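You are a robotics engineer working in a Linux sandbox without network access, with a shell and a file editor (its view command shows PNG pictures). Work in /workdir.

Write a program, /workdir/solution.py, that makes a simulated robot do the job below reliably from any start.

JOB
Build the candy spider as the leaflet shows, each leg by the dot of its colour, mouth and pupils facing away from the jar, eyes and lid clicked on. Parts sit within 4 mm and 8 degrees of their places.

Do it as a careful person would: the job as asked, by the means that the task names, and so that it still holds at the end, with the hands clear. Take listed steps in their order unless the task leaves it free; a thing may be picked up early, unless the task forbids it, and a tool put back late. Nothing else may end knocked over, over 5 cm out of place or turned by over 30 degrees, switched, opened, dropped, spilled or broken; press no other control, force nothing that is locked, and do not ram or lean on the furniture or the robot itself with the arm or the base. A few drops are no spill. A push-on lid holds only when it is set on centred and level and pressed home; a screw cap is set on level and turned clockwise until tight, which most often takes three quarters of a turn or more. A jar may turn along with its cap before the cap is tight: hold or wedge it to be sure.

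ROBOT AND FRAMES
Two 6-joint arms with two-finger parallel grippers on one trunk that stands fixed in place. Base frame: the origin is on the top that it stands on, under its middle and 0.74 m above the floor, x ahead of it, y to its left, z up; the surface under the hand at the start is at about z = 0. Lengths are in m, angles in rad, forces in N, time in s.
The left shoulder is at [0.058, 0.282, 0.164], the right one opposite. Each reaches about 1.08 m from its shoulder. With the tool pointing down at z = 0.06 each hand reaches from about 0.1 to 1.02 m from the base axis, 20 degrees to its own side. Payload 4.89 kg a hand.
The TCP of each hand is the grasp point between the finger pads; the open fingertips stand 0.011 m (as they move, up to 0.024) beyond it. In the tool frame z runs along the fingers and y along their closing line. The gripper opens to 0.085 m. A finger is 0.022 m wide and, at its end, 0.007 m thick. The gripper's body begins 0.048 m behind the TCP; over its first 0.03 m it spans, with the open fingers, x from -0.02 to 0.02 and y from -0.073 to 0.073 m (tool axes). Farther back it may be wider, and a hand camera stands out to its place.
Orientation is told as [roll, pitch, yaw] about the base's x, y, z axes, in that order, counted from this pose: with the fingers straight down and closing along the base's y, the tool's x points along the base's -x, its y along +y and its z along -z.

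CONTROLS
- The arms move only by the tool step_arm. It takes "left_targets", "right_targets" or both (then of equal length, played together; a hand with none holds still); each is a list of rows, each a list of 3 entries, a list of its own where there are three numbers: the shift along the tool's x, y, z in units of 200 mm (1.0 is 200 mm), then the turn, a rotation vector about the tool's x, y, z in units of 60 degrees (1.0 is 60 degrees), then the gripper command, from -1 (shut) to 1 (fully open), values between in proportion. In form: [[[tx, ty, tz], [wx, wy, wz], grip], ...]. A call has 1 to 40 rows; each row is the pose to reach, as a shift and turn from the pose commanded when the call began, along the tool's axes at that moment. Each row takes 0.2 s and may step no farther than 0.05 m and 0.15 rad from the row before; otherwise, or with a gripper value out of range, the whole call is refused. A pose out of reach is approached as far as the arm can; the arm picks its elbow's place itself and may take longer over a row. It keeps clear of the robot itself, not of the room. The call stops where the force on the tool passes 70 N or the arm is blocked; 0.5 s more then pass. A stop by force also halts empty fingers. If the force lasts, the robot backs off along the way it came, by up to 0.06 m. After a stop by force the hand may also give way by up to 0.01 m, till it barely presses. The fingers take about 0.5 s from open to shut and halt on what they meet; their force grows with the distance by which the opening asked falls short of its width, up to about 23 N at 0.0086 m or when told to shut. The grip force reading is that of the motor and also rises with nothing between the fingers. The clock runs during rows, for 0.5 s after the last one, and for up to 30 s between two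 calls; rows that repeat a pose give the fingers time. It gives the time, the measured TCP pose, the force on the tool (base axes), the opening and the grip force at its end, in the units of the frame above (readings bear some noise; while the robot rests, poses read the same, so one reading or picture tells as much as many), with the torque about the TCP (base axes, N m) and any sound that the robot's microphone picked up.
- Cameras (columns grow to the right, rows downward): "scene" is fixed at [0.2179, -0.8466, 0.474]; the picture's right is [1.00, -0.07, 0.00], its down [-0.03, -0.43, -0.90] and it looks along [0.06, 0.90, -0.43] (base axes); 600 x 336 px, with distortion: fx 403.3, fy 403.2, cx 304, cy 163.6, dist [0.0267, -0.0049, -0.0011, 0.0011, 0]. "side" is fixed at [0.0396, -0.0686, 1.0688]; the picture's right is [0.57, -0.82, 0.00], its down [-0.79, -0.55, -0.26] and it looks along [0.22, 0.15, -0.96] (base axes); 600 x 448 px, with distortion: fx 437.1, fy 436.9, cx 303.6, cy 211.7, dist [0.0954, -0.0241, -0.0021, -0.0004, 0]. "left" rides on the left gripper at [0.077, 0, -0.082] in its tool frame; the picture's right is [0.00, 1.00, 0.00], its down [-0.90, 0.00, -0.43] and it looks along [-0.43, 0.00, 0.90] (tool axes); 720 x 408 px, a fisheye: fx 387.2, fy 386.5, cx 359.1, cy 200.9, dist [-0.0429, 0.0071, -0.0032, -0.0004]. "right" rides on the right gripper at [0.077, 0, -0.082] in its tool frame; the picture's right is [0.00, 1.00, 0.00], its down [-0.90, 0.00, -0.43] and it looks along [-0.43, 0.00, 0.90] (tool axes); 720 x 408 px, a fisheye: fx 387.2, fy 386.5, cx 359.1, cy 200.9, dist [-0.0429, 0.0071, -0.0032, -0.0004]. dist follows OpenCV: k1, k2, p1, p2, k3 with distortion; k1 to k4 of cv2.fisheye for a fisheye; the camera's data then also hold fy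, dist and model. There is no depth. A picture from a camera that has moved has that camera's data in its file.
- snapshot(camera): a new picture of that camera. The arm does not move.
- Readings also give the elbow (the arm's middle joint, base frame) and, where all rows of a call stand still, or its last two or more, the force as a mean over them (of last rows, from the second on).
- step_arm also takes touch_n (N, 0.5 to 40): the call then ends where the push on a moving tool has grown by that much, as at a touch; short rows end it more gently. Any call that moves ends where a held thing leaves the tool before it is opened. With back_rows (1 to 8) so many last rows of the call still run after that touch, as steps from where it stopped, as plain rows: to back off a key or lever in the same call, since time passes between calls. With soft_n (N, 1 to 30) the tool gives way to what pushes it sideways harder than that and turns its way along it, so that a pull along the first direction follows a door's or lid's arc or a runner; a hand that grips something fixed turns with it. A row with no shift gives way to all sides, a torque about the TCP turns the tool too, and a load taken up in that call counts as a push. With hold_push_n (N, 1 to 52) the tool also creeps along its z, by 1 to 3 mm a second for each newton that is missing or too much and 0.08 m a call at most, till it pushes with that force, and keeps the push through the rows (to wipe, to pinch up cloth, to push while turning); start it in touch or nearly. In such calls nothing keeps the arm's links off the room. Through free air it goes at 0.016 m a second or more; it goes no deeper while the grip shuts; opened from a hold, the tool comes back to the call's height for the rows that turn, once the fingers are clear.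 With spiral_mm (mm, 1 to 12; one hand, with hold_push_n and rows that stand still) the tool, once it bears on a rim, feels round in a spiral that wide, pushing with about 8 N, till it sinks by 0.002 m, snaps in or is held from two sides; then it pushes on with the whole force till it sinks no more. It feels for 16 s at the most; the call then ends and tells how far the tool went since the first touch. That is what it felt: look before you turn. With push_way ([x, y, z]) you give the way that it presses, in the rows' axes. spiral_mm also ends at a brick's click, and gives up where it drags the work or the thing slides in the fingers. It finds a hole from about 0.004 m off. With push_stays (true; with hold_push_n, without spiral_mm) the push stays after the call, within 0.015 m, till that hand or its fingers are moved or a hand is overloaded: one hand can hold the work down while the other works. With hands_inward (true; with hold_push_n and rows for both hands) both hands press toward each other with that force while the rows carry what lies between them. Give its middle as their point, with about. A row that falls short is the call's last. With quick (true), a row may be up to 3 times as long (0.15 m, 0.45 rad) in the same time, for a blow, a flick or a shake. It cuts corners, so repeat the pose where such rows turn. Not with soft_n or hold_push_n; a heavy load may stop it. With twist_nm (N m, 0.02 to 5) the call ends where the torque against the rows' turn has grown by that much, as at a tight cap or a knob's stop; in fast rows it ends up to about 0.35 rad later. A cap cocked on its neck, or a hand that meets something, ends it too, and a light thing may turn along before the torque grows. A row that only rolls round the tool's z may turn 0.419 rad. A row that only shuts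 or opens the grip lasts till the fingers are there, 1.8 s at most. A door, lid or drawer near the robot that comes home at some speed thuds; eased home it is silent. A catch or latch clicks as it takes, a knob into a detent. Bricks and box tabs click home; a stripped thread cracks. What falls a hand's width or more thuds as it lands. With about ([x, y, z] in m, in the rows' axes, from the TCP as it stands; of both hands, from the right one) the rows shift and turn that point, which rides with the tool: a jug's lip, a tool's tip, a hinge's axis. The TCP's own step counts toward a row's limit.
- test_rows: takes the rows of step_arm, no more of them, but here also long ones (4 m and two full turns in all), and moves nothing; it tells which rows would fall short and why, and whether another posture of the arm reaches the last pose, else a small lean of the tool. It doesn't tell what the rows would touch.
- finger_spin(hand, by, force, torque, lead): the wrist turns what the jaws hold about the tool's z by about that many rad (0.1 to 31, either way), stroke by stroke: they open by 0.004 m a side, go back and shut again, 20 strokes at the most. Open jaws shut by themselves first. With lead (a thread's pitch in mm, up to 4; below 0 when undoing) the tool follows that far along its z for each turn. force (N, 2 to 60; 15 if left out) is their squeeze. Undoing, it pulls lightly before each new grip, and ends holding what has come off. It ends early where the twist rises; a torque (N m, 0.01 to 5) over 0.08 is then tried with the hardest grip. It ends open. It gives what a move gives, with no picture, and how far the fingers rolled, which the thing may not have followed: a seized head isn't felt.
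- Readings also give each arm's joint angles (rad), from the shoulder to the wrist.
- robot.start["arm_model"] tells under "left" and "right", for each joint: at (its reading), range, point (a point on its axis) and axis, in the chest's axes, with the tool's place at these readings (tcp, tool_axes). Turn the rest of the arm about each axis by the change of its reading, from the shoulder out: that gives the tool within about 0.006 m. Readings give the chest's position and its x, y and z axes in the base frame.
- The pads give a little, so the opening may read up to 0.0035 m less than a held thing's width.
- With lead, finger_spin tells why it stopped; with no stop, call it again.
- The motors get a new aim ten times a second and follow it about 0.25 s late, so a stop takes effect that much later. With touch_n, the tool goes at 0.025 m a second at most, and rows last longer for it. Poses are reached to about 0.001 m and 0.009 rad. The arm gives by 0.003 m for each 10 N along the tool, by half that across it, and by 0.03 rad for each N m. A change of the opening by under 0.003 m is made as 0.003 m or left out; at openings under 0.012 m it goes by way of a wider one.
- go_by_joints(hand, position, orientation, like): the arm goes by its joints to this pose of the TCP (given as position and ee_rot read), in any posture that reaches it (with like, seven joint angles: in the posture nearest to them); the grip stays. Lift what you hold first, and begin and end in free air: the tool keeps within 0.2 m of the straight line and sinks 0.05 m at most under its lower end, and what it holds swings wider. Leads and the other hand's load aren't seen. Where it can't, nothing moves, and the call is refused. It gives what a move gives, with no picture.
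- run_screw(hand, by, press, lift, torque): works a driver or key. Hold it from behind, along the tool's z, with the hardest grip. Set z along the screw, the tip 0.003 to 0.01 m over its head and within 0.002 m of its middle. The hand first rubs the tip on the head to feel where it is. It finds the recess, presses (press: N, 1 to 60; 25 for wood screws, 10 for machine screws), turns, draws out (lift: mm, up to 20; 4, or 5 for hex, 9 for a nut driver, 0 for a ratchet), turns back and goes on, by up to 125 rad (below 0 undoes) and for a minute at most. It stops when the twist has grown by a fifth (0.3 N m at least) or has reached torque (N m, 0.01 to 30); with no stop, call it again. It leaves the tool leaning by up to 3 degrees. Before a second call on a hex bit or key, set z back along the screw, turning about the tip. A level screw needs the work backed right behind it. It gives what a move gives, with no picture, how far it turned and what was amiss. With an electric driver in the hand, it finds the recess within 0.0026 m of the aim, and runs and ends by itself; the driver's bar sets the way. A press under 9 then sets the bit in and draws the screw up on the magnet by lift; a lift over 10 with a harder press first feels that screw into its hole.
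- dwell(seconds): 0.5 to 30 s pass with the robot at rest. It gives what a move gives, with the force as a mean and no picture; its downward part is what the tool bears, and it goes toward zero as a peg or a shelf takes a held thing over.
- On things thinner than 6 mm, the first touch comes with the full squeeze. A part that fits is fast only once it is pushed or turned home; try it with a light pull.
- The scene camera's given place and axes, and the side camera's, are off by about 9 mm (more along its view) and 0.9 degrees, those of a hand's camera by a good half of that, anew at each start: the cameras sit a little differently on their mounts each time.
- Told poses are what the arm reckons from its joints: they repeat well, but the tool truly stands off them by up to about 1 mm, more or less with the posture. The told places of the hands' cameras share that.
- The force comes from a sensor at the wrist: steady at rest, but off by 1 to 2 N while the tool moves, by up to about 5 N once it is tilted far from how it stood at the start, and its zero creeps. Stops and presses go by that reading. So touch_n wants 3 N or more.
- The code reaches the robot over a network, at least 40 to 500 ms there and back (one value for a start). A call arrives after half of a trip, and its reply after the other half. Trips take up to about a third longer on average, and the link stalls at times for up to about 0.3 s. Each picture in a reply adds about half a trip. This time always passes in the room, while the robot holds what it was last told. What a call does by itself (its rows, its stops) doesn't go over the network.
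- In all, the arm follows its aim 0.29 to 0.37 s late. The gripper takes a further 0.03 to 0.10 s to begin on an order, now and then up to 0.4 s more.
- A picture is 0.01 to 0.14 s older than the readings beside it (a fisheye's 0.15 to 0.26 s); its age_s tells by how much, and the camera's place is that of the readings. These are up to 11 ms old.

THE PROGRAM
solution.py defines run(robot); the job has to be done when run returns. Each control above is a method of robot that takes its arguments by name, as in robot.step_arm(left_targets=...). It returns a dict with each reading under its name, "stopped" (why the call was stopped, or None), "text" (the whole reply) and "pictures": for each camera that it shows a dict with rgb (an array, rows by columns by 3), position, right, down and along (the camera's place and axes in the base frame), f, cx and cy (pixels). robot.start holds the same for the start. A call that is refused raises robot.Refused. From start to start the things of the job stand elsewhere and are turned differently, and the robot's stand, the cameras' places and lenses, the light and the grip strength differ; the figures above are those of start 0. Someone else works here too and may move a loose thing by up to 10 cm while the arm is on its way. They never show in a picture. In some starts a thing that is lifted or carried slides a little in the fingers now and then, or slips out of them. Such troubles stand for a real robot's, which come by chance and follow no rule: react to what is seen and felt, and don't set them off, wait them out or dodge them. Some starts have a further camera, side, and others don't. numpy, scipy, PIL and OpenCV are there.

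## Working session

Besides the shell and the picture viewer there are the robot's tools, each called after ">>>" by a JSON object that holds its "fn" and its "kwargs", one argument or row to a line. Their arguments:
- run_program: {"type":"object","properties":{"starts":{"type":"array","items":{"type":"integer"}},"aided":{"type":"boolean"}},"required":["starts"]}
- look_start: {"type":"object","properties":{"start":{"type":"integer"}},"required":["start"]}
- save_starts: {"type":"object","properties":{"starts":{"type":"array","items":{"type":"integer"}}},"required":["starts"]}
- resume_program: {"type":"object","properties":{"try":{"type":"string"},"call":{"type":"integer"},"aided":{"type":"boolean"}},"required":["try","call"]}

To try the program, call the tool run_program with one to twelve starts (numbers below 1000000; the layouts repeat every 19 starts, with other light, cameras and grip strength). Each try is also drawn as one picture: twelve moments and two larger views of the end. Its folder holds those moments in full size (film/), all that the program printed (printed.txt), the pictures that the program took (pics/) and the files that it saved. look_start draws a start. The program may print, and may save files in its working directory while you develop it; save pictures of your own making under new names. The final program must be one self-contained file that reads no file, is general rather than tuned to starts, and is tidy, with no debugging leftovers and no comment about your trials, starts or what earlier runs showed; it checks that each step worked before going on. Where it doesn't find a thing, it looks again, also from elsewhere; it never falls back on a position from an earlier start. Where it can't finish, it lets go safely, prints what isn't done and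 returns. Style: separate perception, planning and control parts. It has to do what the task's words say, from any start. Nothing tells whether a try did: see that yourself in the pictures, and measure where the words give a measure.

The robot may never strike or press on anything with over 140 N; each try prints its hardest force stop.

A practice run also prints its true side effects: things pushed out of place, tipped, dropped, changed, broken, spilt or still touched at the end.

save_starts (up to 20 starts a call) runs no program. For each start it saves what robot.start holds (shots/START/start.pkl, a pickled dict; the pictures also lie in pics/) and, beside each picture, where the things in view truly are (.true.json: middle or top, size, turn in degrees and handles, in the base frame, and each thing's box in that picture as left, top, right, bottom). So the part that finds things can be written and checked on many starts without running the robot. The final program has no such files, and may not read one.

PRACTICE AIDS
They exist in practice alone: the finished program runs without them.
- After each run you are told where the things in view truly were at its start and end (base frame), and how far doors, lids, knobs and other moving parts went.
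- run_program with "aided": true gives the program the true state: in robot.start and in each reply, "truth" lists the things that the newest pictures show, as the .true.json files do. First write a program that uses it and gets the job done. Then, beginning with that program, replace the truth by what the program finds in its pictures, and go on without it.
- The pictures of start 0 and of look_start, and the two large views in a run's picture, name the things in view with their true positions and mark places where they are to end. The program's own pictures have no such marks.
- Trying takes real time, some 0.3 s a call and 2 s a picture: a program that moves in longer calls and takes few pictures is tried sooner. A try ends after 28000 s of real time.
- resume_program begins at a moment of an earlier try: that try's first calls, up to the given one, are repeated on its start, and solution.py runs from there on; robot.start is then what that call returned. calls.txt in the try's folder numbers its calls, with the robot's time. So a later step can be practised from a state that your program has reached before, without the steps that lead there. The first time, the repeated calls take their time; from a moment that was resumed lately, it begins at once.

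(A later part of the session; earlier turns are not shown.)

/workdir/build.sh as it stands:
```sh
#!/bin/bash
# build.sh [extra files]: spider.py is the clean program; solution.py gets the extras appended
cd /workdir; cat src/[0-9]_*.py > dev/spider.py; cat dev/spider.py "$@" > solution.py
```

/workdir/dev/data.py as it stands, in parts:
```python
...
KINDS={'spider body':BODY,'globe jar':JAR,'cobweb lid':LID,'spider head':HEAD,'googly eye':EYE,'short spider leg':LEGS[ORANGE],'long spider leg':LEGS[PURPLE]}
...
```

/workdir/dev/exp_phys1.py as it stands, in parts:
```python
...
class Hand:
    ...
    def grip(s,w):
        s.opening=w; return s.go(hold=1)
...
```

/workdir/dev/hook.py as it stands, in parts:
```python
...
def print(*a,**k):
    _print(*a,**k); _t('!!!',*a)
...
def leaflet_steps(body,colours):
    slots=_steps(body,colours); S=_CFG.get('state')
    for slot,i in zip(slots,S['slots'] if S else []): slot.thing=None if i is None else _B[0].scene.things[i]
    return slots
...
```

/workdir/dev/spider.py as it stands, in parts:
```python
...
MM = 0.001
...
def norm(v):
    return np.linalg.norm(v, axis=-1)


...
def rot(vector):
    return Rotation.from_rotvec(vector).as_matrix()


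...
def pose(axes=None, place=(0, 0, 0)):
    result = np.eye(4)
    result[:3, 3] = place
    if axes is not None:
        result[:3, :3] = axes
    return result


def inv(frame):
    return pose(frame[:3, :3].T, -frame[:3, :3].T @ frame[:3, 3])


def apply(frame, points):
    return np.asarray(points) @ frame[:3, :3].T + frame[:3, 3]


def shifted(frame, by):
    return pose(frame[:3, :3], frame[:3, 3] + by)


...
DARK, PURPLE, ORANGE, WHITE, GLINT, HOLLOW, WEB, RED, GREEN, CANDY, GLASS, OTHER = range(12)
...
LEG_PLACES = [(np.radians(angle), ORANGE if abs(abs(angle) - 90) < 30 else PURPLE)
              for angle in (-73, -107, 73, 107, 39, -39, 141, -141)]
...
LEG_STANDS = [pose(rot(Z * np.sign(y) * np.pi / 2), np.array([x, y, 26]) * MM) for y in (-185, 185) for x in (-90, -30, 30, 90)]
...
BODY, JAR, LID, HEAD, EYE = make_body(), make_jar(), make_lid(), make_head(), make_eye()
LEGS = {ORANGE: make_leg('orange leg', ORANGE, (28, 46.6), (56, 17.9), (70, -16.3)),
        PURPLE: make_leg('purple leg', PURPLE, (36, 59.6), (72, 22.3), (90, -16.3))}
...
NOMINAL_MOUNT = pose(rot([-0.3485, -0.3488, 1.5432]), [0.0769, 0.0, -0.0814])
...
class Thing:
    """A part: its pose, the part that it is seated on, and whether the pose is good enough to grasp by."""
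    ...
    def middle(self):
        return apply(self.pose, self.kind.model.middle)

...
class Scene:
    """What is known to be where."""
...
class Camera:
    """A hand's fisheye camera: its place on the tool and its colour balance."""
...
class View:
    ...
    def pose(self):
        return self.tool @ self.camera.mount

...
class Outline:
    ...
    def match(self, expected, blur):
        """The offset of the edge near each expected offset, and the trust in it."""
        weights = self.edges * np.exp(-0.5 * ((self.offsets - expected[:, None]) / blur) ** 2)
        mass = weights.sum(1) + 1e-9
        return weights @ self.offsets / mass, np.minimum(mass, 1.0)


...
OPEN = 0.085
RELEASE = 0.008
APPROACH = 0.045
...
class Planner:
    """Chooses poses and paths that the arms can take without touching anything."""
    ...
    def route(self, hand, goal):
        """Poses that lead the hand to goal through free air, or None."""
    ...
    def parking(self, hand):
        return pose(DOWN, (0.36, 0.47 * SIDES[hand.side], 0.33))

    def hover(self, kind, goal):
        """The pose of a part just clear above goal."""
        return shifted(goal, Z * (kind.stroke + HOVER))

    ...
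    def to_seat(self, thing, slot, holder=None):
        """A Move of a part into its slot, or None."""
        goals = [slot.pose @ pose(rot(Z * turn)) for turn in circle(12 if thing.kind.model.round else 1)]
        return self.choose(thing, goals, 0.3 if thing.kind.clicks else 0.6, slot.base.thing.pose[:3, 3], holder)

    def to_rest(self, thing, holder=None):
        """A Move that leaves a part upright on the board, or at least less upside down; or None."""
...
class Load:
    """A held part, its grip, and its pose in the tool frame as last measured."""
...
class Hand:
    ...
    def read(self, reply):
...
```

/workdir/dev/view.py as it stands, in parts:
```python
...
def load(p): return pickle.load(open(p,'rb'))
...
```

```bash
cd /workdir && cat > dev/t_plan.py <<'EOF'
from data import *; import time,re,sys
# offline: can every slot be planned in every layout?
class Stub:
    def __init__(s,side): s.side=side; s.camera=Camera(); s.load=None; s.width=s.opening=OPEN
txt=open('/workdir/layouts.txt').read().split('== ')[1:]
def make(blk):
    sc=Scene(); L,R=Stub('left'),Stub('right'); L.other,R.other=R,L; P=Planner(sc,[L,R]); L.tool,R.tool=P.parking(L),P.parking(R)
    for line in blk.splitlines()[1:]:
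        m=re.match(r'\s*([a-z ]+?) \[(.*?)\] \[.*?\] (\S+) (\S+)',line)
        if m and m[1] in KINDS and 'leg' not in m[1]:
            k=KINDS[m[1]]; A=rot(Z*np.radians(float(m[3])+(90 if k is BODY else -90))); c=np.array(eval(m[2]))
            T=pose(A,c-A@k.model.middle); T[2,3]=(0.006 if c[2]-k.model.middle[2]+k.model.outline[:,2].min()>0.003 else 0)-k.model.outline[:,2].min()
            sc.things.append(Thing(k,T))
    body=[t for t in sc.things if t.kind is BODY][0]; sc.board=shifted(body.pose,-Z*body.pose[2,3])
    for st in LEG_STANDS: sc.things.append(Thing(LEGS[ORANGE if st[1,3]<0 else PURPLE],sc.board@st))
    return sc,P,body
def simulate(P,m,th):
    """route checks for a Move"""
    h=m.hand; tool=th.pose@m.grip.tool; h.opening=h.width=OPEN
    r1=P.route(h,shifted(tool,-APPROACH*tool[:3,2]))
    h.tool=shifted(tool,Z*(th.kind.stroke+0.012)); h.width=m.grip.width; h.opening=0; h.load=Load(th,m.grip,inv(m.grip.tool)); th.pose=h.tool@h.load.hold
    goal=shifted(P.hover(th.kind,m.goal),4*MM*Z)@m.grip.tool
    r2=P.route(h,goal); h.load=None; t=m.goal@m.grip.tool; h.tool=shifted(t,-APPROACH*t[:3,2]); h.width=h.opening=m.grip.width+RELEASE; th.pose=m.goal
    r3=P.route(h,P.parking(h)); h.tool=P.parking(h); h.width=h.opening=OPEN
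    return ''.join('' if r else f'[R{i+1}]' for i,r in enumerate((r1,r2,r3)))
if __name__=='__main__':
  for blk in txt:
    n=int(blk.split()[0]); sc,P,body=make(blk)
    out=[]; t0=time.time()
    for slot in leaflet_steps(body,[c for _,c in LEG_PLACES]):
        c=[t for t in sc.things if t.kind is slot.kind and t.base is None]
        if not c: out.append('?'); slot.thing=Thing(slot.kind,slot.pose); continue
        th=min(c,key=lambda t:norm(t.middle-slot.pose[:3,3])); m=P.to_seat(th,slot)
        if m is None:
            r=P.to_rest(th); out.append(slot.name+':'+('rest'+simulate(P,r,th) if r else 'NONE'))
            m=P.to_seat(th,slot)
        if m is None: out.append('NONE')
        else:
            tool=m.goal@m.grip.tool; cam=apply(tool,NOMINAL_MOUNT[:3,3]); out.append(f'{m.hand.side[0]}{np.degrees(np.arccos(-tool[2,2])):.0f}{"i" if norm((cam-body.pose[:3,3])[:2])<norm((tool-body.pose)[:2,3]) else "o"}'+simulate(P,m,th))
        th.pose=slot.pose if m is None else m.goal; th.base=slot.base.thing; slot.thing=th
    print(n,' '.join(out),round(time.time()-t0,1),flush=True)
EOF
timeout 550 ./py dev/t_plan.py; ./build.sh dev/hook.py
```

```text
0 r0i r15i r0i r0i r0i r0i l0i l0i l0o l0i l15o l15o l0o 4.8
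1 r0i r0o r0i r0i r0i r0i l0i l0i l0o l0i l15o l0o l0o 6.6
2 r0i lid:rest NONE r0i r0i r0i r15i l0i l0i l0i l0i l0o l0o l0o 16.0
3 r0i r15o r0i r0i r0i r0i l0i l0i l0i l0i l15o l0o l0o 5.2
4 r0i r15o r0i r0i r0i r0i l0i l0i r0i l0i l15o l0o l0o 6.9
5 r0i r15o r0i r0i r0i r0i l0i l0i l0i l0i head:rest l0o l0o l0o 8.0
6 r0i r0o r0i r0i r0i r0i l0i l0i l0o l0i head:rest l0o l0o l0i 10.5
7 r0i r15o r0i r0i r0i r0i l0i l0i l0o l0i head:rest l0o l0o l0o 7.4
8 r0i r15i r0i r0i r0i r0i l0i l0i l0o l0i head:rest l0o l0o l0o 7.6
9 r0i r15o r0i r0i r0i r0i l0i l0i l0o l0i head:rest l0o l0o l0o 8.2
10 r0i r15o r0i r0i r0i r0i l0i l0i l0i l0i l15o l0o l0o 5.2
11 r0i r15i r0i r0i r0i r0i l0i l0i l0i l0i l15o l0o l0o 6.1
12 r0i r15o r0i r0i r0i r15i l0i l0i l0i l0i l0o l0o l0o 9.1
13 r0i r15i r0i r0i r0i r0i l0i l0i l0i l0i l15o l0o l0o 5.1
14 r0i r15i r0i r0i r0i r0i l0i l0i l0i l0i l15o l0o l0o 6.3
15 r0i r15o r0i r0i r0i r0i l0i l0i l0o l0i l15o l0o l0o 5.8
16 r0i r15o r0i r0i r0i r0i l0i l0i l0o l0i head:rest l15o l0o l15o 7.8
17 r0i r0o r0i r0i r0i r0i l0i l0i r0i l0i l15o l0o l0o 4.9
18 r0i r0o r0i r0i r0i r0i l0i l0i l0o l0i head:rest l15o l0o l0o 7.2
```

>>> {"fn": "run_program", "kwargs": {
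  "starts": [1,2,3],
  "aided": true
}}

```text
start 1: the program ran to its end; ended at 1769 s after 725 calls; force stops 0; side effects: none; picture: runs/018_start1/film.png
truly, at the start (base frame, m): spider body middle [0.368, -0.01, 0.017], turned -90.0 degrees; long spider leg middle [0.264, 0.22, 0.051], turned 90.0 degrees; short spider leg middle [0.264, -0.23, 0.044], turned -90.0 degrees; short spider leg middle [0.324, -0.23, 0.044], turned -90.0 degrees; long spider leg middle [0.324, 0.22, 0.051], turned 90.0 degrees; long spider leg middle [0.384, 0.22, 0.051], turned 90.0 degrees; short spider leg middle [0.384, -0.23, 0.044], turned -90.0 degrees; short spider leg middle [0.444, -0.23, 0.044], turned -90.0 degrees; long spider leg middle [0.444, 0.22, 0.051], turned 90.0 degrees; spider head middle [0.222, 0.32, 0.04], turned 91.0 degrees; globe jar middle [0.514, -0.291, 0.044], turned 14.0 degrees; googly eye middle [0.39, 0.412, 0.017], turned 73.0 degrees; googly eye middle [0.531, 0.327, 0.017], turned 179.0 degrees; cobweb lid middle [0.338, -0.415, 0.014], turned 50.0 degrees; candy spider leaflet middle [0.644, -0.01, 0.133], turned -90.0 degrees; spider board middle [0.374, -0.01, 0.014], turned -90.0 degrees
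truly, at the end (base frame, m): spider body middle [0.368, -0.01, 0.017], turned -90.0 degrees; long spider leg middle [0.289, 0.043, 0.051], turned 141.0 degrees; short spider leg middle [0.332, 0.06, 0.044], turned 107.0 degrees; short spider leg middle [0.332, -0.08, 0.044], turned -106.0 degrees; long spider leg middle [0.418, -0.062, 0.051], turned -38.0 degrees; long spider leg middle [0.418, 0.042, 0.051], turned 39.0 degrees; short spider leg middle [0.375, -0.08, 0.044], turned -72.0 degrees; short spider leg middle [0.375, 0.06, 0.044], turned 72.0 degrees; long spider leg middle [0.289, -0.062, 0.051], turned -140.0 degrees; spider head middle [0.289, -0.01, 0.046], turned -93.0 degrees; globe jar middle [0.432, -0.01, 0.05], turned 133.0 degrees; googly eye middle [0.286, -0.022, 0.083], turned -93.0 degrees; googly eye middle [0.28, -0.314, 0.017], turned -55.0 degrees; cobweb lid middle [0.432, -0.01, 0.087], turned -109.0 degrees
left eye: the part doesn't sit in its place
left eye: the part doesn't go in
right eye: there is no way to take the eye
right eye: the fingers met something on their way to the eye
right eye: the fingers met something on their way to the eye
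right eye: the fingers met something on their way to the eye
right eye: the fingers met something on their way to the eye
right eye: the fingers met something on their way to the eye
right eye: the part doesn't sit in its place
right eye: there is no way to take the eye
Not done: right eye.

start 2: the program ran to its end; ended at 1867 s after 863 calls; force stops 0; side effects: none; picture: runs/018_start2/film.png
truly, at the start (base frame, m): spider body middle [0.318, -0.11, 0.017], turned -90.0 degrees; long spider leg middle [0.214, 0.12, 0.051], turned 90.0 degrees; short spider leg middle [0.214, -0.33, 0.044], turned -90.0 degrees; short spider leg middle [0.274, -0.33, 0.044], turned -90.0 degrees; long spider leg middle [0.274, 0.12, 0.051], turned 90.0 degrees; long spider leg middle [0.334, 0.12, 0.051], turned 90.0 degrees; short spider leg middle [0.334, -0.33, 0.044], turned -90.0 degrees; short spider leg middle [0.394, -0.33, 0.044], turned -90.0 degrees; long spider leg middle [0.394, 0.12, 0.051], turned 90.0 degrees; spider head middle [0.277, 0.256, 0.04], turned -80.0 degrees; globe jar middle [0.395, -0.496, 0.044], turned 125.0 degrees; googly eye middle [0.352, 0.208, 0.017], turned -130.0 degrees; googly eye middle [0.482, 0.159, 0.017], turned 65.0 degrees; cobweb lid middle [0.242, -0.446, 0.014], turned -143.0 degrees; candy spider leaflet middle [0.594, -0.11, 0.133], turned -90.0 degrees
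truly, at the end (base frame, m): spider body middle [0.317, -0.109, 0.017], turned -90.0 degrees; long spider leg middle [0.238, -0.057, 0.051], turned 141.0 degrees; short spider leg middle [0.282, -0.039, 0.044], turned 106.0 degrees; short spider leg middle [0.282, -0.179, 0.044], turned -105.0 degrees; long spider leg middle [0.367, -0.161, 0.051], turned -39.0 degrees; long spider leg middle [0.368, -0.057, 0.051], turned 38.0 degrees; short spider leg middle [0.324, -0.179, 0.044], turned -72.0 degrees; short spider leg middle [0.325, -0.039, 0.044], turned 72.0 degrees; long spider leg middle [0.239, -0.162, 0.051], turned -140.0 degrees; spider head middle [0.239, -0.109, 0.046], turned -91.0 degrees; globe jar middle [0.381, -0.108, 0.05], turned -105.0 degrees; googly eye middle [0.236, -0.122, 0.083], turned -91.0 degrees; googly eye middle [0.236, -0.096, 0.083], turned -89.0 degrees; cobweb lid middle [0.381, -0.108, 0.086], turned 80.0 degrees
lid: the lid is no longer where it was
head: the left hand fell short of its aim
head: the left hand fell short of its aim
head: the part doesn't go in
right eye: the left hand fell short of its aim
right eye: the part doesn't sit in its place
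right eye: the part doesn't go in
right eye: there is no way to take the eye

start 3: the program ran to its end; ended at 1873 s after 836 calls; force stops 0; side effects: none; picture: runs/018_start3/film.png
truly, at the start (base frame, m): spider body middle [0.318, -0.06, 0.017], turned -90.0 degrees; long spider leg middle [0.214, 0.17, 0.051], turned 90.0 degrees; short spider leg middle [0.214, -0.28, 0.044], turned -90.0 degrees; short spider leg middle [0.274, -0.28, 0.044], turned -90.0 degrees; long spider leg middle [0.274, 0.17, 0.051], turned 90.0 degrees; long spider leg middle [0.334, 0.17, 0.051], turned 90.0 degrees; short spider leg middle [0.334, -0.28, 0.044], turned -90.0 degrees; short spider leg middle [0.394, -0.28, 0.044], turned -90.0 degrees; long spider leg middle [0.394, 0.17, 0.051], turned 90.0 degrees; spider head middle [0.153, 0.25, 0.034], turned -41.0 degrees; globe jar middle [0.415, -0.442, 0.044], turned -108.0 degrees; googly eye middle [0.344, 0.342, 0.017], turned 132.0 degrees; googly eye middle [0.457, 0.323, 0.017], turned -97.0 degrees; cobweb lid middle [0.265, -0.436, 0.014], turned 14.0 degrees; candy spider leaflet middle [0.594, -0.06, 0.133], turned -90.0 degrees; spider board middle [0.324, -0.06, 0.014], turned -90.0 degrees
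truly, at the end (base frame, m): spider body middle [0.317, -0.059, 0.017], turned -90.0 degrees; long spider leg middle [0.238, -0.007, 0.051], turned 141.0 degrees; short spider leg middle [0.282, 0.01, 0.044], turned 107.0 degrees; short spider leg middle [0.282, -0.129, 0.044], turned -106.0 degrees; long spider leg middle [0.368, -0.111, 0.051], turned -38.0 degrees; long spider leg middle [0.368, -0.007, 0.051], turned 39.0 degrees; short spider leg middle [0.325, -0.129, 0.044], turned -72.0 degrees; short spider leg middle [0.325, 0.01, 0.044], turned 72.0 degrees; long spider leg middle [0.239, -0.112, 0.051], turned -140.0 degrees; spider head middle [0.239, -0.06, 0.046], turned -91.0 degrees; globe jar middle [0.381, -0.059, 0.05], turned 49.0 degrees; googly eye middle [0.232, -0.359, 0.017], turned -1.0 degrees; googly eye middle [0.236, -0.072, 0.083], turned -91.0 degrees; cobweb lid middle [0.381, -0.059, 0.087], turned 137.0 degrees
left eye: the part doesn't sit in its place
left eye: the part doesn't go in
right eye: the part doesn't sit in its place
right eye: the part doesn't sit in its place
right eye: the part doesn't sit in its place
Not done: right eye.
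```

```bash
cd /workdir && grep -v '^    #' runs/018_start1/trace.txt | cut -c1-190 | head -150
```

```text
  locate body [14] at [ 0.3673 -0.0098  0.0168] tilt 0 s0.86 m1.66 ERR [-0.7  0.2 -0.2] yaw -0.6 tilt 0.0/0 0.2s
  locate jar [12, 14, 5] at [ 0.5145 -0.29    0.0437] tilt 0 s0.54 m0.76 ERR [ 0.5  1.  -0.3] tilt 0.1/0 1.3s
  locate lid [12, 18, 14] at [ 0.339  -0.4137  0.014 ] tilt 0 s0.80 m0.93 ERR [1.  1.3 0. ] tilt 0.0/0 0.6s
  locate head [9, 7, 5] at [0.2218 0.3195 0.0396] tilt 0 s0.66 m0.96 ERR [-0.2 -0.5 -0.4] yaw 0.2 tilt 0.0/0 0.6s
  locate eye [3, 9, 5] at [0.3896 0.4112 0.0166] tilt 108 s0.65 m0.83 ERR [-0.4 -0.8 -0.4] yaw 80.2 tilt 107.5/0 0.4s
  locate eye [3, 5, 14] at [0.5299 0.3269 0.0201] tilt 110 s0.59 m0.94 ERR [-1.1 -0.1  3.1] yaw -78.4 tilt 109.9/0 0.3s
== jar (call 53, 58s)
  locate jar [56, 58, 61] at [ 0.5147 -0.291   0.0443] tilt 0 s0.46 m0.75 ERR [ 0.7 -0.   0.3] tilt 0.3/0 1.2s
  choose jar of 12: right cl [-0.5   0.87  0.  ] po [ 0.  0. -1.] at [0.    0.    0.051] open 0.082 goal [ 0.432 -0.01   0.012] tilt 0 0.1s
  confirm jar [64] d [1.1 2.3 0.1] s0.45 ERR [1.9 2.2 0.4] tilt 0.2/0
  register d [0.1 0.2] r 0.25 s0.87 others [-0.3  0.2] ERR [-0.4  0.5  0.2] yaw 0.2 tilt 0.1/0
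  refit jar [72, 73] d [0.6 0.1 0.6] r [ 0.3 -1.4 -0.2] s0.45 ERR [-1.4  0.6  1.4] tilt 1.3/1
  misfit jar 4.3mm 1.2deg tip [ 1.9 -0.5  4.1] rot [ 0.1 -1.2 -0.6]
  lower short 2.3 1.3s
  register d [0.2 0.1] r 0.00 s0.85 others [0.  0.3] ERR [-0.2  0.5  0.3] yaw 0.2 tilt 0.2/0
  refit jar [77, 78] d [-0.5 -0.3 -1.2] r [-0.5 -0.4 -0.6] s0.47 ERR [-2.1  0.6  0.2] tilt 1.1/1
  misfit jar 1.3mm 1.3deg tip [-1.6 -1.4 -0.2] rot [-1.   0.8 -0.5]
  register d [ 0.2 -0.1] r 0.01 s0.87 others [0.3 0.1] ERR [-0.1  0.5  0.3] yaw 0.2 tilt 0.3/0
  refit jar [81, 82] d [-2.1 -0.2  1.6] r [-0.3  1.9  0.3] s0.54 ERR [-2.8  0.4  2.2] tilt 1.6/0
  misfit jar 2.6mm 1.9deg tip [-3.3 -0.4  1.6] rot [-0.3  1.9  0.3]
== lid (call 82, 96s)
  locate lid [87, 89, 92] at [ 0.3385 -0.4145  0.0139] tilt 0 s0.70 m1.21 ERR [ 0.5  0.5 -0.1] tilt 0.1/0 0.6s
  choose lid of 12: right cl [ 0.71 -0.71  0.  ] po [ 0.  0. -1.] at [0.    0.    0.024] open 0.070 goal [ 0.432 -0.009  0.079] tilt 0 0.0s
  confirm lid [95] d [-0.2 -0.3  0.6] s0.85 ERR [0.2 0.1 0.5] tilt 0.1/0
  register d [-0.5 -0. ] r 0.05 s0.75 others [-0.4  0.8] ERR [-0.6  0.4  0.4] yaw 0.2 tilt 0.1/0
  refit lid [103, 104] d [ 0.2  0.1 -2. ] r [-0.7 -0.  -0.1] s0.41 ERR [-0.   0.4 -0.3] tilt 0.7/1
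  misfit lid 2.4mm 0.7deg tip [ 0.2 -0.4  2.4] rot [-0.5 -0.4  0. ]
  lower short 0.7 1.6s
  register d [0.5 0.2] r 0.04 s0.71 others [0.4 0.9] ERR [-0.2  0.7  0.5] yaw 0.3 tilt 0.3/0
  refit lid [107, 108] d [ 0.4  0.5 -1.3] r [ 0.4 -0.6  0.1] s0.39 ERR [1.  0.8 0.2] tilt 1.0/0
  misfit lid 1.1mm 1.2deg tip [ 0.6 -0.   1. ] rot [ 0.7 -1.   0.1]
  register d [-0.7 -0.3] r -0.03 s0.82 others [-0.5  0.4] ERR [-0.9  0.3  0.6] yaw 0.2 tilt 0.5/0
  refit lid [111, 112] d [ 0.4 -0.5  0.1] r [ 0.2  0.5 -0.1] s0.53 ERR [-0.5  0.2 -0.8] tilt 0.9/0
  misfit lid 0.6mm 0.5deg tip [ 0.3 -0.5  0.1] rot [ 0.2  0.5 -0.1]
== orange leg at -73 degrees (call 118, 143s)
  choose orange leg of 1: right cl [0. 1. 0.] po [ 0.  0. -1.] at [0.028 0.    0.058] open 0.036 goal [ 0.365 -0.046  0.029] tilt 0 0.0s
  confirm orange leg [122] d [0.4 0.2 0.3] s0.70 ERR [0.1 1.2 0.4] yaw 0.0 tilt 0.1/0
  register d [0.5 0.4] r -0.08 s0.88 others [-0.5  1.1] ERR [-0.3  0.7  0.5] yaw 0.2 tilt 0.1/0
  refit orange leg [130, 131] d [-0.4  0.   0.3] r [-0.   0.3 -0. ] s0.52 ERR [0.2 1.6 0.3] yaw 0.3 tilt 0.5/0
  misfit orange leg 4.6mm 0.5deg tip [-0.1 -0.6  4.7] rot [-0.4  0.3  0.1]
  lower short -0.2 1.3s
  register d [ 0. -0.] r 0.01 s0.87 others [-0.4  1.1] ERR [-0.3  0.7  0.5] yaw 0.2 tilt 0.1/0
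  refit orange leg [134, 135] d [-0.7  0.   0.1] r [-0.  1. -0.] s0.61 ERR [-0.2  1.9 -0.2] yaw 0.3 tilt 1.0/0
  misfit orange leg 0.9mm 1.1deg tip [-0.8 -0.1 -0.3] rot [-0.6  0.9  0.1]
  register d [-0.1 -0.2] r 0.05 s0.89 others [-0.7  0.9] ERR [-0.3  0.6  0.5] yaw 0.2 tilt 0.1/0
  refit orange leg [138, 139] d [-0.2  0.2 -2. ] r [-0.4  0.9  0.6] s0.60 ERR [-0.3  1.8  0.6] yaw 0.8 tilt 0.9/0
  misfit orange leg 2.1mm 1.1deg tip [-0.8 -0.4 -1.5] rot [-0.4  0.9  0.6]
== orange leg at -107 degrees (call 139, 166s)
  choose orange leg of 1: right cl [0. 1. 0.] po [ 0.  0. -1.] at [0.028 0.    0.058] open 0.036 goal [ 0.343 -0.046  0.028] tilt 0 0.0s
  confirm orange leg [144] d [0.6 0.1 0.3] s0.71 ERR [0.4 1.1 0.4] yaw 0.0 tilt 0.1/0
  register d [-0.1  0.2] r -0.07 s0.89 others [0.1 0.6] ERR [-0.5  0.7  0.5] yaw 0.2 tilt 0.1/0
  refit orange leg [151, 152] d [-1.  -0.   1.3] r [ 0.  -0.2 -0. ] s0.54 ERR [0.5 1.9 1.4] yaw 0.1 tilt 0.5/0
  misfit orange leg 5.8mm 0.4deg tip [-0.2  0.5  5.5] rot [ 0.2 -0.4 -0.1]
  lower short -0.4 1.3s
  register d [0.3 0.1] r -0.03 s0.86 others [0.4 0.6] ERR [-0.2  0.8  0.5] yaw 0.1 tilt 0.1/0
  refit orange leg [155, 156] d [-1.1 -0.   1.3] r [ 0.  -0.1 -0. ] s0.55 ERR [0.6 1.9 0.9] yaw 0.1 tilt 0.4/0
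  misfit orange leg 0.8mm 0.4deg tip [-0.1  0.3 -0.9] rot [ 0.2 -0.3 -0. ]
  register d [-0.2 -0.1] r -0.01 s0.86 others [0.2 0.5] ERR [-0.4  0.7  0.5] yaw 0.1 tilt 0.1/0
  refit orange leg [159, 160] d [-0.   0.3 -0.9] r [-0.2 -0.1  0. ] s0.60 ERR [0.4 1.5 1.8] yaw 0.1 tilt 0.2/0
  misfit orange leg 0.9mm 0.2deg tip [ 0.   0.1 -1. ] rot [-0.2 -0.1  0. ]
== orange leg at 73 degrees (call 160, 191s)
  choose orange leg of 1: right cl [0. 1. 0.] po [ 0.  0. -1.] at [0.028 0.    0.058] open 0.036 goal [0.365 0.027 0.028] tilt 0 0.0s
  confirm orange leg [164] d [0.6 0.1 0. ] s0.69 ERR [0.4 0.9 0.2] yaw 0.0 tilt 0.1/0
  register d [0. 0.] r 0.03 s0.84 others [0.8 0.2] ERR [-0.4  0.7  0.5] yaw 0.1 tilt 0.1/0
  refit orange leg [172, 173] d [-0.6 -0.1  0.8] r [-0.  -0.3 -0. ] s0.43 ERR [0.4 0.5 0.6] yaw 0.1 tilt 0.5/0
  misfit orange leg 5.1mm 0.6deg tip [ 0.2 -0.3  4.8] rot [ 0.1 -0.6 -0. ]
  lower short 0.7 1.5s
  register d [0.2 0.1] r 0.06 s0.82 others [0.8 0.3] ERR [-0.2  0.8  0.4] yaw 0.2 tilt 0.1/0
  refit orange leg [176, 177] d [-1.  -0.1  1. ] r [-0.   0.2 -0. ] s0.47 ERR [-0.5  0.2  0.1] yaw 0.1 tilt 0.2/0
  misfit orange leg 0.9mm 0.2deg tip [-0.7 -0.4  0.6] rot [-0.   0.1 -0.1]
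  register d [-0.  -0.2] r -0.02 s0.83 others [0.8 0.1] ERR [-0.3  0.7  0.4] yaw 0.2 tilt 0.1/0
  refit orange leg [180, 181] d [-0.7 -0.4 -1.9] r [ 0.2  1.3 -0.7] s0.51 ERR [-0.7 -1.   0.7] yaw -0.5 tilt 1.4/0
  misfit orange leg 2.0mm 1.5deg tip [-1.5  0.2 -1.1] rot [ 0.2  1.3 -0.7]
== orange leg at 107 degrees (call 181, 213s)
  choose orange leg of 1: right cl [0. 1. 0.] po [ 0.  0. -1.] at [0.028 0.    0.058] open 0.036 goal [0.343 0.027 0.028] tilt 0 0.0s
  confirm orange leg [186] d [ 0.6 -0.4  0.2] s0.68 ERR [0.3 0.7 0.3] yaw -0.0 tilt 0.1/0
  register d [-0.2 -0.1] r 0.03 s0.88 others [0.4 0.1] ERR [-0.5  0.6  0.4] yaw 0.2 tilt 0.1/0
  refit orange leg [194, 195] d [-1.5  0.   0.9] r [0.  2.1 0. ] s0.42 ERR [ 0.3 -1.3  0.7] yaw 0.1 tilt 2.5/1
  misfit orange leg 4.6mm 2.5deg tip [-3.6  0.   5.7] rot [-0.   2.5 -0.1]
  register d [0.3 0.1] r 0.00 s0.87 others [0.5 0.5] ERR [-0.2  0.7  0.4] yaw 0.2 tilt 0.2/0
  refit orange leg [198, 199] d [-1.4  0.   0.7] r [0.  2.3 0. ] s0.44 ERR [ 0.7 -1.3 -0.1] yaw 0.1 tilt 0.5/2
  misfit orange leg 0.7mm 0.4deg tip [-0.1  0.4 -0.4] rot [ 0.1  0.4 -0.1]
  lower short 15.4 0.9s
  register d [-0.2  0.3] r -0.03 s0.88 others [0.2 0.7] ERR [-0.4  1.   0.4] yaw 0.2 tilt 0.2/0
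  refit orange leg [202, 203] d [-1.7  0.   0.7] r [0.  2.8 0. ] s0.42 ERR [ 0.5 -1.2  0.1] yaw 0.1 tilt 1.0/2
  misfit orange leg 14.6mm 0.8deg tip [-0.7  0.5 15.1] rot [ 0.1  0.8 -0.1]
  register d [ 0.2 -0.2] r 0.00 s0.87 others [0.4 0.5] ERR [-0.2  0.8  0.4] yaw 0.2 tilt 0.2/0
  refit orange leg [205, 206] d [-1.6  0.   0.8] r [0.  2.5 0. ] s0.43 ERR [ 0.7 -1.3 -0.1] yaw 0.1 tilt 0.7/2
  misfit orange leg 0.5mm 0.5deg tip [-0.3  0.5 -0.1] rot [ 0.1  0.5 -0.1]
  lower short 15.6 0.9s
  register d [0.1 0.1] r 0.01 s0.87 others [0.5 0.8] ERR [-0.1  0.8  0.4] yaw 0.2 tilt 0.2/0
  refit orange leg [209, 210] d [-1.4 -0.   0.6] r [0.  2.2 0. ] s0.41 ERR [ 0.5 -0.9 -0. ] yaw 0.1 tilt 0.5/2
  misfit orange leg 14.7mm 0.3deg tip [-0.1 -0.3 14.8] rot [ 0.1  0.2 -0.1]
  register d [-0.  0.] r -0.01 s0.87 others [0.7 0.6] ERR [-0.2  0.9  0.4] yaw 0.2 tilt 0.3/0
  refit orange leg [212, 213] d [-1.5 -0.   0.7] r [0.  2.3 0. ] s0.43 ERR [ 0.5 -0.9  0.2] yaw 0.1 tilt 0.5/2
  misfit orange leg 0.9mm 0.3deg tip [ 0.2  0.9 -0. ] rot [ 0.   0.3 -0.1]
  lower short 13.5 1.3s
  register d [-0.2 -0.2] r -0.01 s0.88 others [0.4 0.5] ERR [-0.4  0.7  0.4] yaw 0.2 tilt 0.3/0
  refit orange leg [216, 217] d [-1.6 -0.   0.8] r [0.  2.4 0. ] s0.45 ERR [ 0.9 -1.6  0. ] yaw -0.0 tilt 1.1/1
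  misfit orange leg 12.7mm 0.9deg tip [-2.2 -0.3 13.1] rot [ 0.3  0.8 -0.2]
  register d [0.2 0.2] r 0.07 s0.86 others [0.6 0.8] ERR [-0.2  0.9  0.4] yaw 0.2 tilt 0.2/0
  refit orange leg [219, 220] d [-1.4  0.   0.7] r [0.  2.2 0. ] s0.42 ERR [ 0.7 -1.   0.4] yaw 0.0 tilt 0.4/2
  misfit orange leg 2.0mm 0.3deg tip [-0.4 -1.7 -0. ] rot [ 0.2 -0.1 -0.2]
  lower short 15.2 0.9s
  register d [-0.1  0.1] r -0.09 s0.87 others [0.4 0.7] ERR [-0.3  0.9  0.4] yaw 0.1 tilt 0.3/0
  refit orange leg [223, 224] d [-1.6  0.   0.7] r [0.  2.6 0. ] s0.43 ERR [ 0.9 -1.4  0.1] yaw -0.0 tilt 0.8/2
  misfit orange leg 14.8mm 0.5deg tip [-0.4  1.4 15. ] rot [ 0.3  0.4 -0.2]
  register d [0.1 0.2] r 0.02 s0.87 others [0.5 1. ] ERR [-0.2  1.1  0.4] yaw 0.2 tilt 0.3/0
  refit orange leg [226, 227] d [-1.3  0.1  0.7] r [0.  2.2 0. ] s0.42 ERR [ 0.8 -1.   0.2] yaw -0.0 tilt 0.4/2
  misfit orange leg 1.8mm 0.3deg tip [-0.9  1.8 -0.2] rot [ 0.3 -0.1 -0.2]
  lower short 15.6 0.9s
  register d [0.3 0.1] r 0.10 s0.86 others [0.7 1.2] ERR [0.  1.2 0.4] yaw 0.3 tilt 0.3/0
  refit orange leg [230, 231] d [-1.3  0.1  0.6] r [0.  2.2 0. ] s0.43 ERR [ 0.8 -0.4  0.3] yaw 0.0 tilt 0.5/2
  misfit orange leg 15.0mm 0.3deg tip [ 1.1 -0.7 14.9] rot [ 0.2  0.  -0.2]
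  register d [-0.  -0.3] r -0.11 s0.87 others [0.7 1. ] ERR [0.  0.9 0.4] yaw 0.1 tilt 0.3/0
  refit orange leg [233, 234] d [-1.4  0.   0.7] r [0.  2.2 0. ] s0.43 ERR [ 0.8 -0.6  0.1] yaw -0.0 tilt 0.4/2
  misfit orange leg 2.8mm 0.3deg tip [ 2.6 -1.  -0.3] rot [ 0.3 -0.2 -0.2]
  register d [-0.2 -0.1] r 0.07 s0.88 others [0.4 1. ] ERR [-0.2  0.8  0.4] yaw 0.2 tilt 0.3/0
  refit orange leg [236, 237] d [-1.2 -0.   0.7] r [0.  1.9 0. ] s0.43 ERR [ 0.2 -0.6  0. ] yaw 0.0 tilt 0.4/2
  misfit orange leg 0.4mm 0.5deg tip [-0.   0.1 -0.4] rot [ 0.3 -0.4 -0.2]
  lower short 0.6 1.5s
  register d [-0.1 -0.1] r -0.01 s0.87 others [0.3 0.9] ERR [-0.3  0.7  0.4] yaw 0.2 tilt 0.3/0
  refit orange leg [240, 241] d [-1.4  0.   0.9] r [0.  2.1 0. ] s0.47 ERR [ 0.3 -0.9  0.6] yaw 0.0 tilt 0.4/2
  misfit orange leg 1.8mm 0.3deg tip [-1.6  0.3  0.2] rot [ 0.3 -0.1 -0.2]
  register d [-0.3  0.4] r 0.02 s0.86 others [0.1 0.6] ERR [-0.6  1.1  0.4] yaw 0.2 tilt 0.3/0
  refit orange leg [244, 245] d [-0.3  0.4 -1.6] r [0.3 1.1 0.3] s0.49 ERR [-0.7 -0.2  0.8] yaw 0.6 tilt 1.4/0
  misfit orange leg 1.7mm 1.2deg tip [-1.   0.4 -0.9] rot [0.3 1.1 0.3]
== purple leg at 39 degrees (call 245, 274s)
  choose purple leg of 1: left cl [0. 1. 0.] po [ 0.  0. -1.] at [0.036 0.    0.071] open 0.036 goal [0.383 0.015 0.028] tilt 0 0.0s
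  confirm purple leg [249] d [-0.6  0.1  0.2] s0.71 ERR [-0.3 -0.5 -0.2] yaw -0.0 tilt 0.0/0
  register d [-0.2 -0.6] r -0.29 s0.78 others [1.8 0.3] ERR [-0.8  0.5  0.4] yaw -0.1 tilt 0.3/0
  refit purple leg [258, 259] d [-0.5  0.4  0.8] r [-0.  -0.8  0. ] s0.58 ERR [-0.9  0.5  0.8] yaw 0.3 tilt 0.5/0
  misfit purple leg 5.2mm 0.9deg tip [0.9 1.1 4.4] rot [ 0.1 -0.8  0.4]
  lower short 0.0 1.5s
  register d [-0. -0.] r 0.00 s0.77 others [1.7 0.3] ERR [-0.8  0.4  0.4] yaw -0.0 tilt 0.2/0
  refit purple leg [263, 264] d [-0.5  0.4  0.7] r [-0.  -0.7  0. ] s0.63 ERR [-1.3 -0.4  1.2] yaw 0.3 tilt 0.4/1
  misfit purple leg 0.6mm 0.4deg tip [ 0.2 -0.1 -0.5] rot [-0.2  0.   0.4]
  register d [0.1 0.2] r -0.03 s0.76 others [2.  0.4] ERR [-0.6  0.6  0.4] yaw -0.1 tilt 0.2/0
  refit purple leg [267, 268] d [ 0.1  0.4 -0.8] r [ 0.2 -0.   0.6] s0.63 ERR [-1.3  0.7  1. ] yaw 0.6 tilt 0.2/0
  misfit purple leg 0.9mm 0.7deg tip [ 0.1  0.1 -0.8] rot [ 0.2 -0.   0.6]
== purple leg at -39 degrees (call 268, 297s)
  choose purple leg of 1: left cl [0. 1. 0.] po [ 0.  0. -1.] at [0.036 0.    0.071] open 0.036 goal [ 0.383 -0.033  0.028] tilt 0 0.0s
  confirm purple leg [273] d [-0.6 -0.1  0.3] s0.72 ERR [-0.4 -0.6 -0.1] yaw -0.1 tilt 0.1/0
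  register d [ 0.1 -0.2] r -0.00 s0.79 others [ 0.4 -1.9] ERR [-0.6  0.4  0.4] yaw -0.1 tilt 0.2/0
  refit purple leg [280, 281] d [-0.6  0.2  0.4] r [-0. -0. -0.] s0.47 ERR [-1.2  1.3  0.6] yaw 0.2 tilt 0.2/0
  misfit purple leg 4.6mm 0.3deg tip [-0.4  0.2  4.5] rot [-0.  -0.   0.3]
  lower short 0.1 1.8s
  register d [0.3 0. ] r -0.01 s0.80 others [ 0.6 -1.7] ERR [-0.3  0.4  0.4] yaw -0.1 tilt 0.2/0
  refit purple leg [284, 285] d [-0.3  0.1  0.3] r [ 0.  -0.2  0. ] s0.52 ERR [-0.8  1.   0.5] yaw 0.2 tilt 0.3/0
  misfit purple leg 0.6mm 0.4deg tip [ 0.1  0.1 -0.6] rot [-0.1 -0.2  0.3]
```

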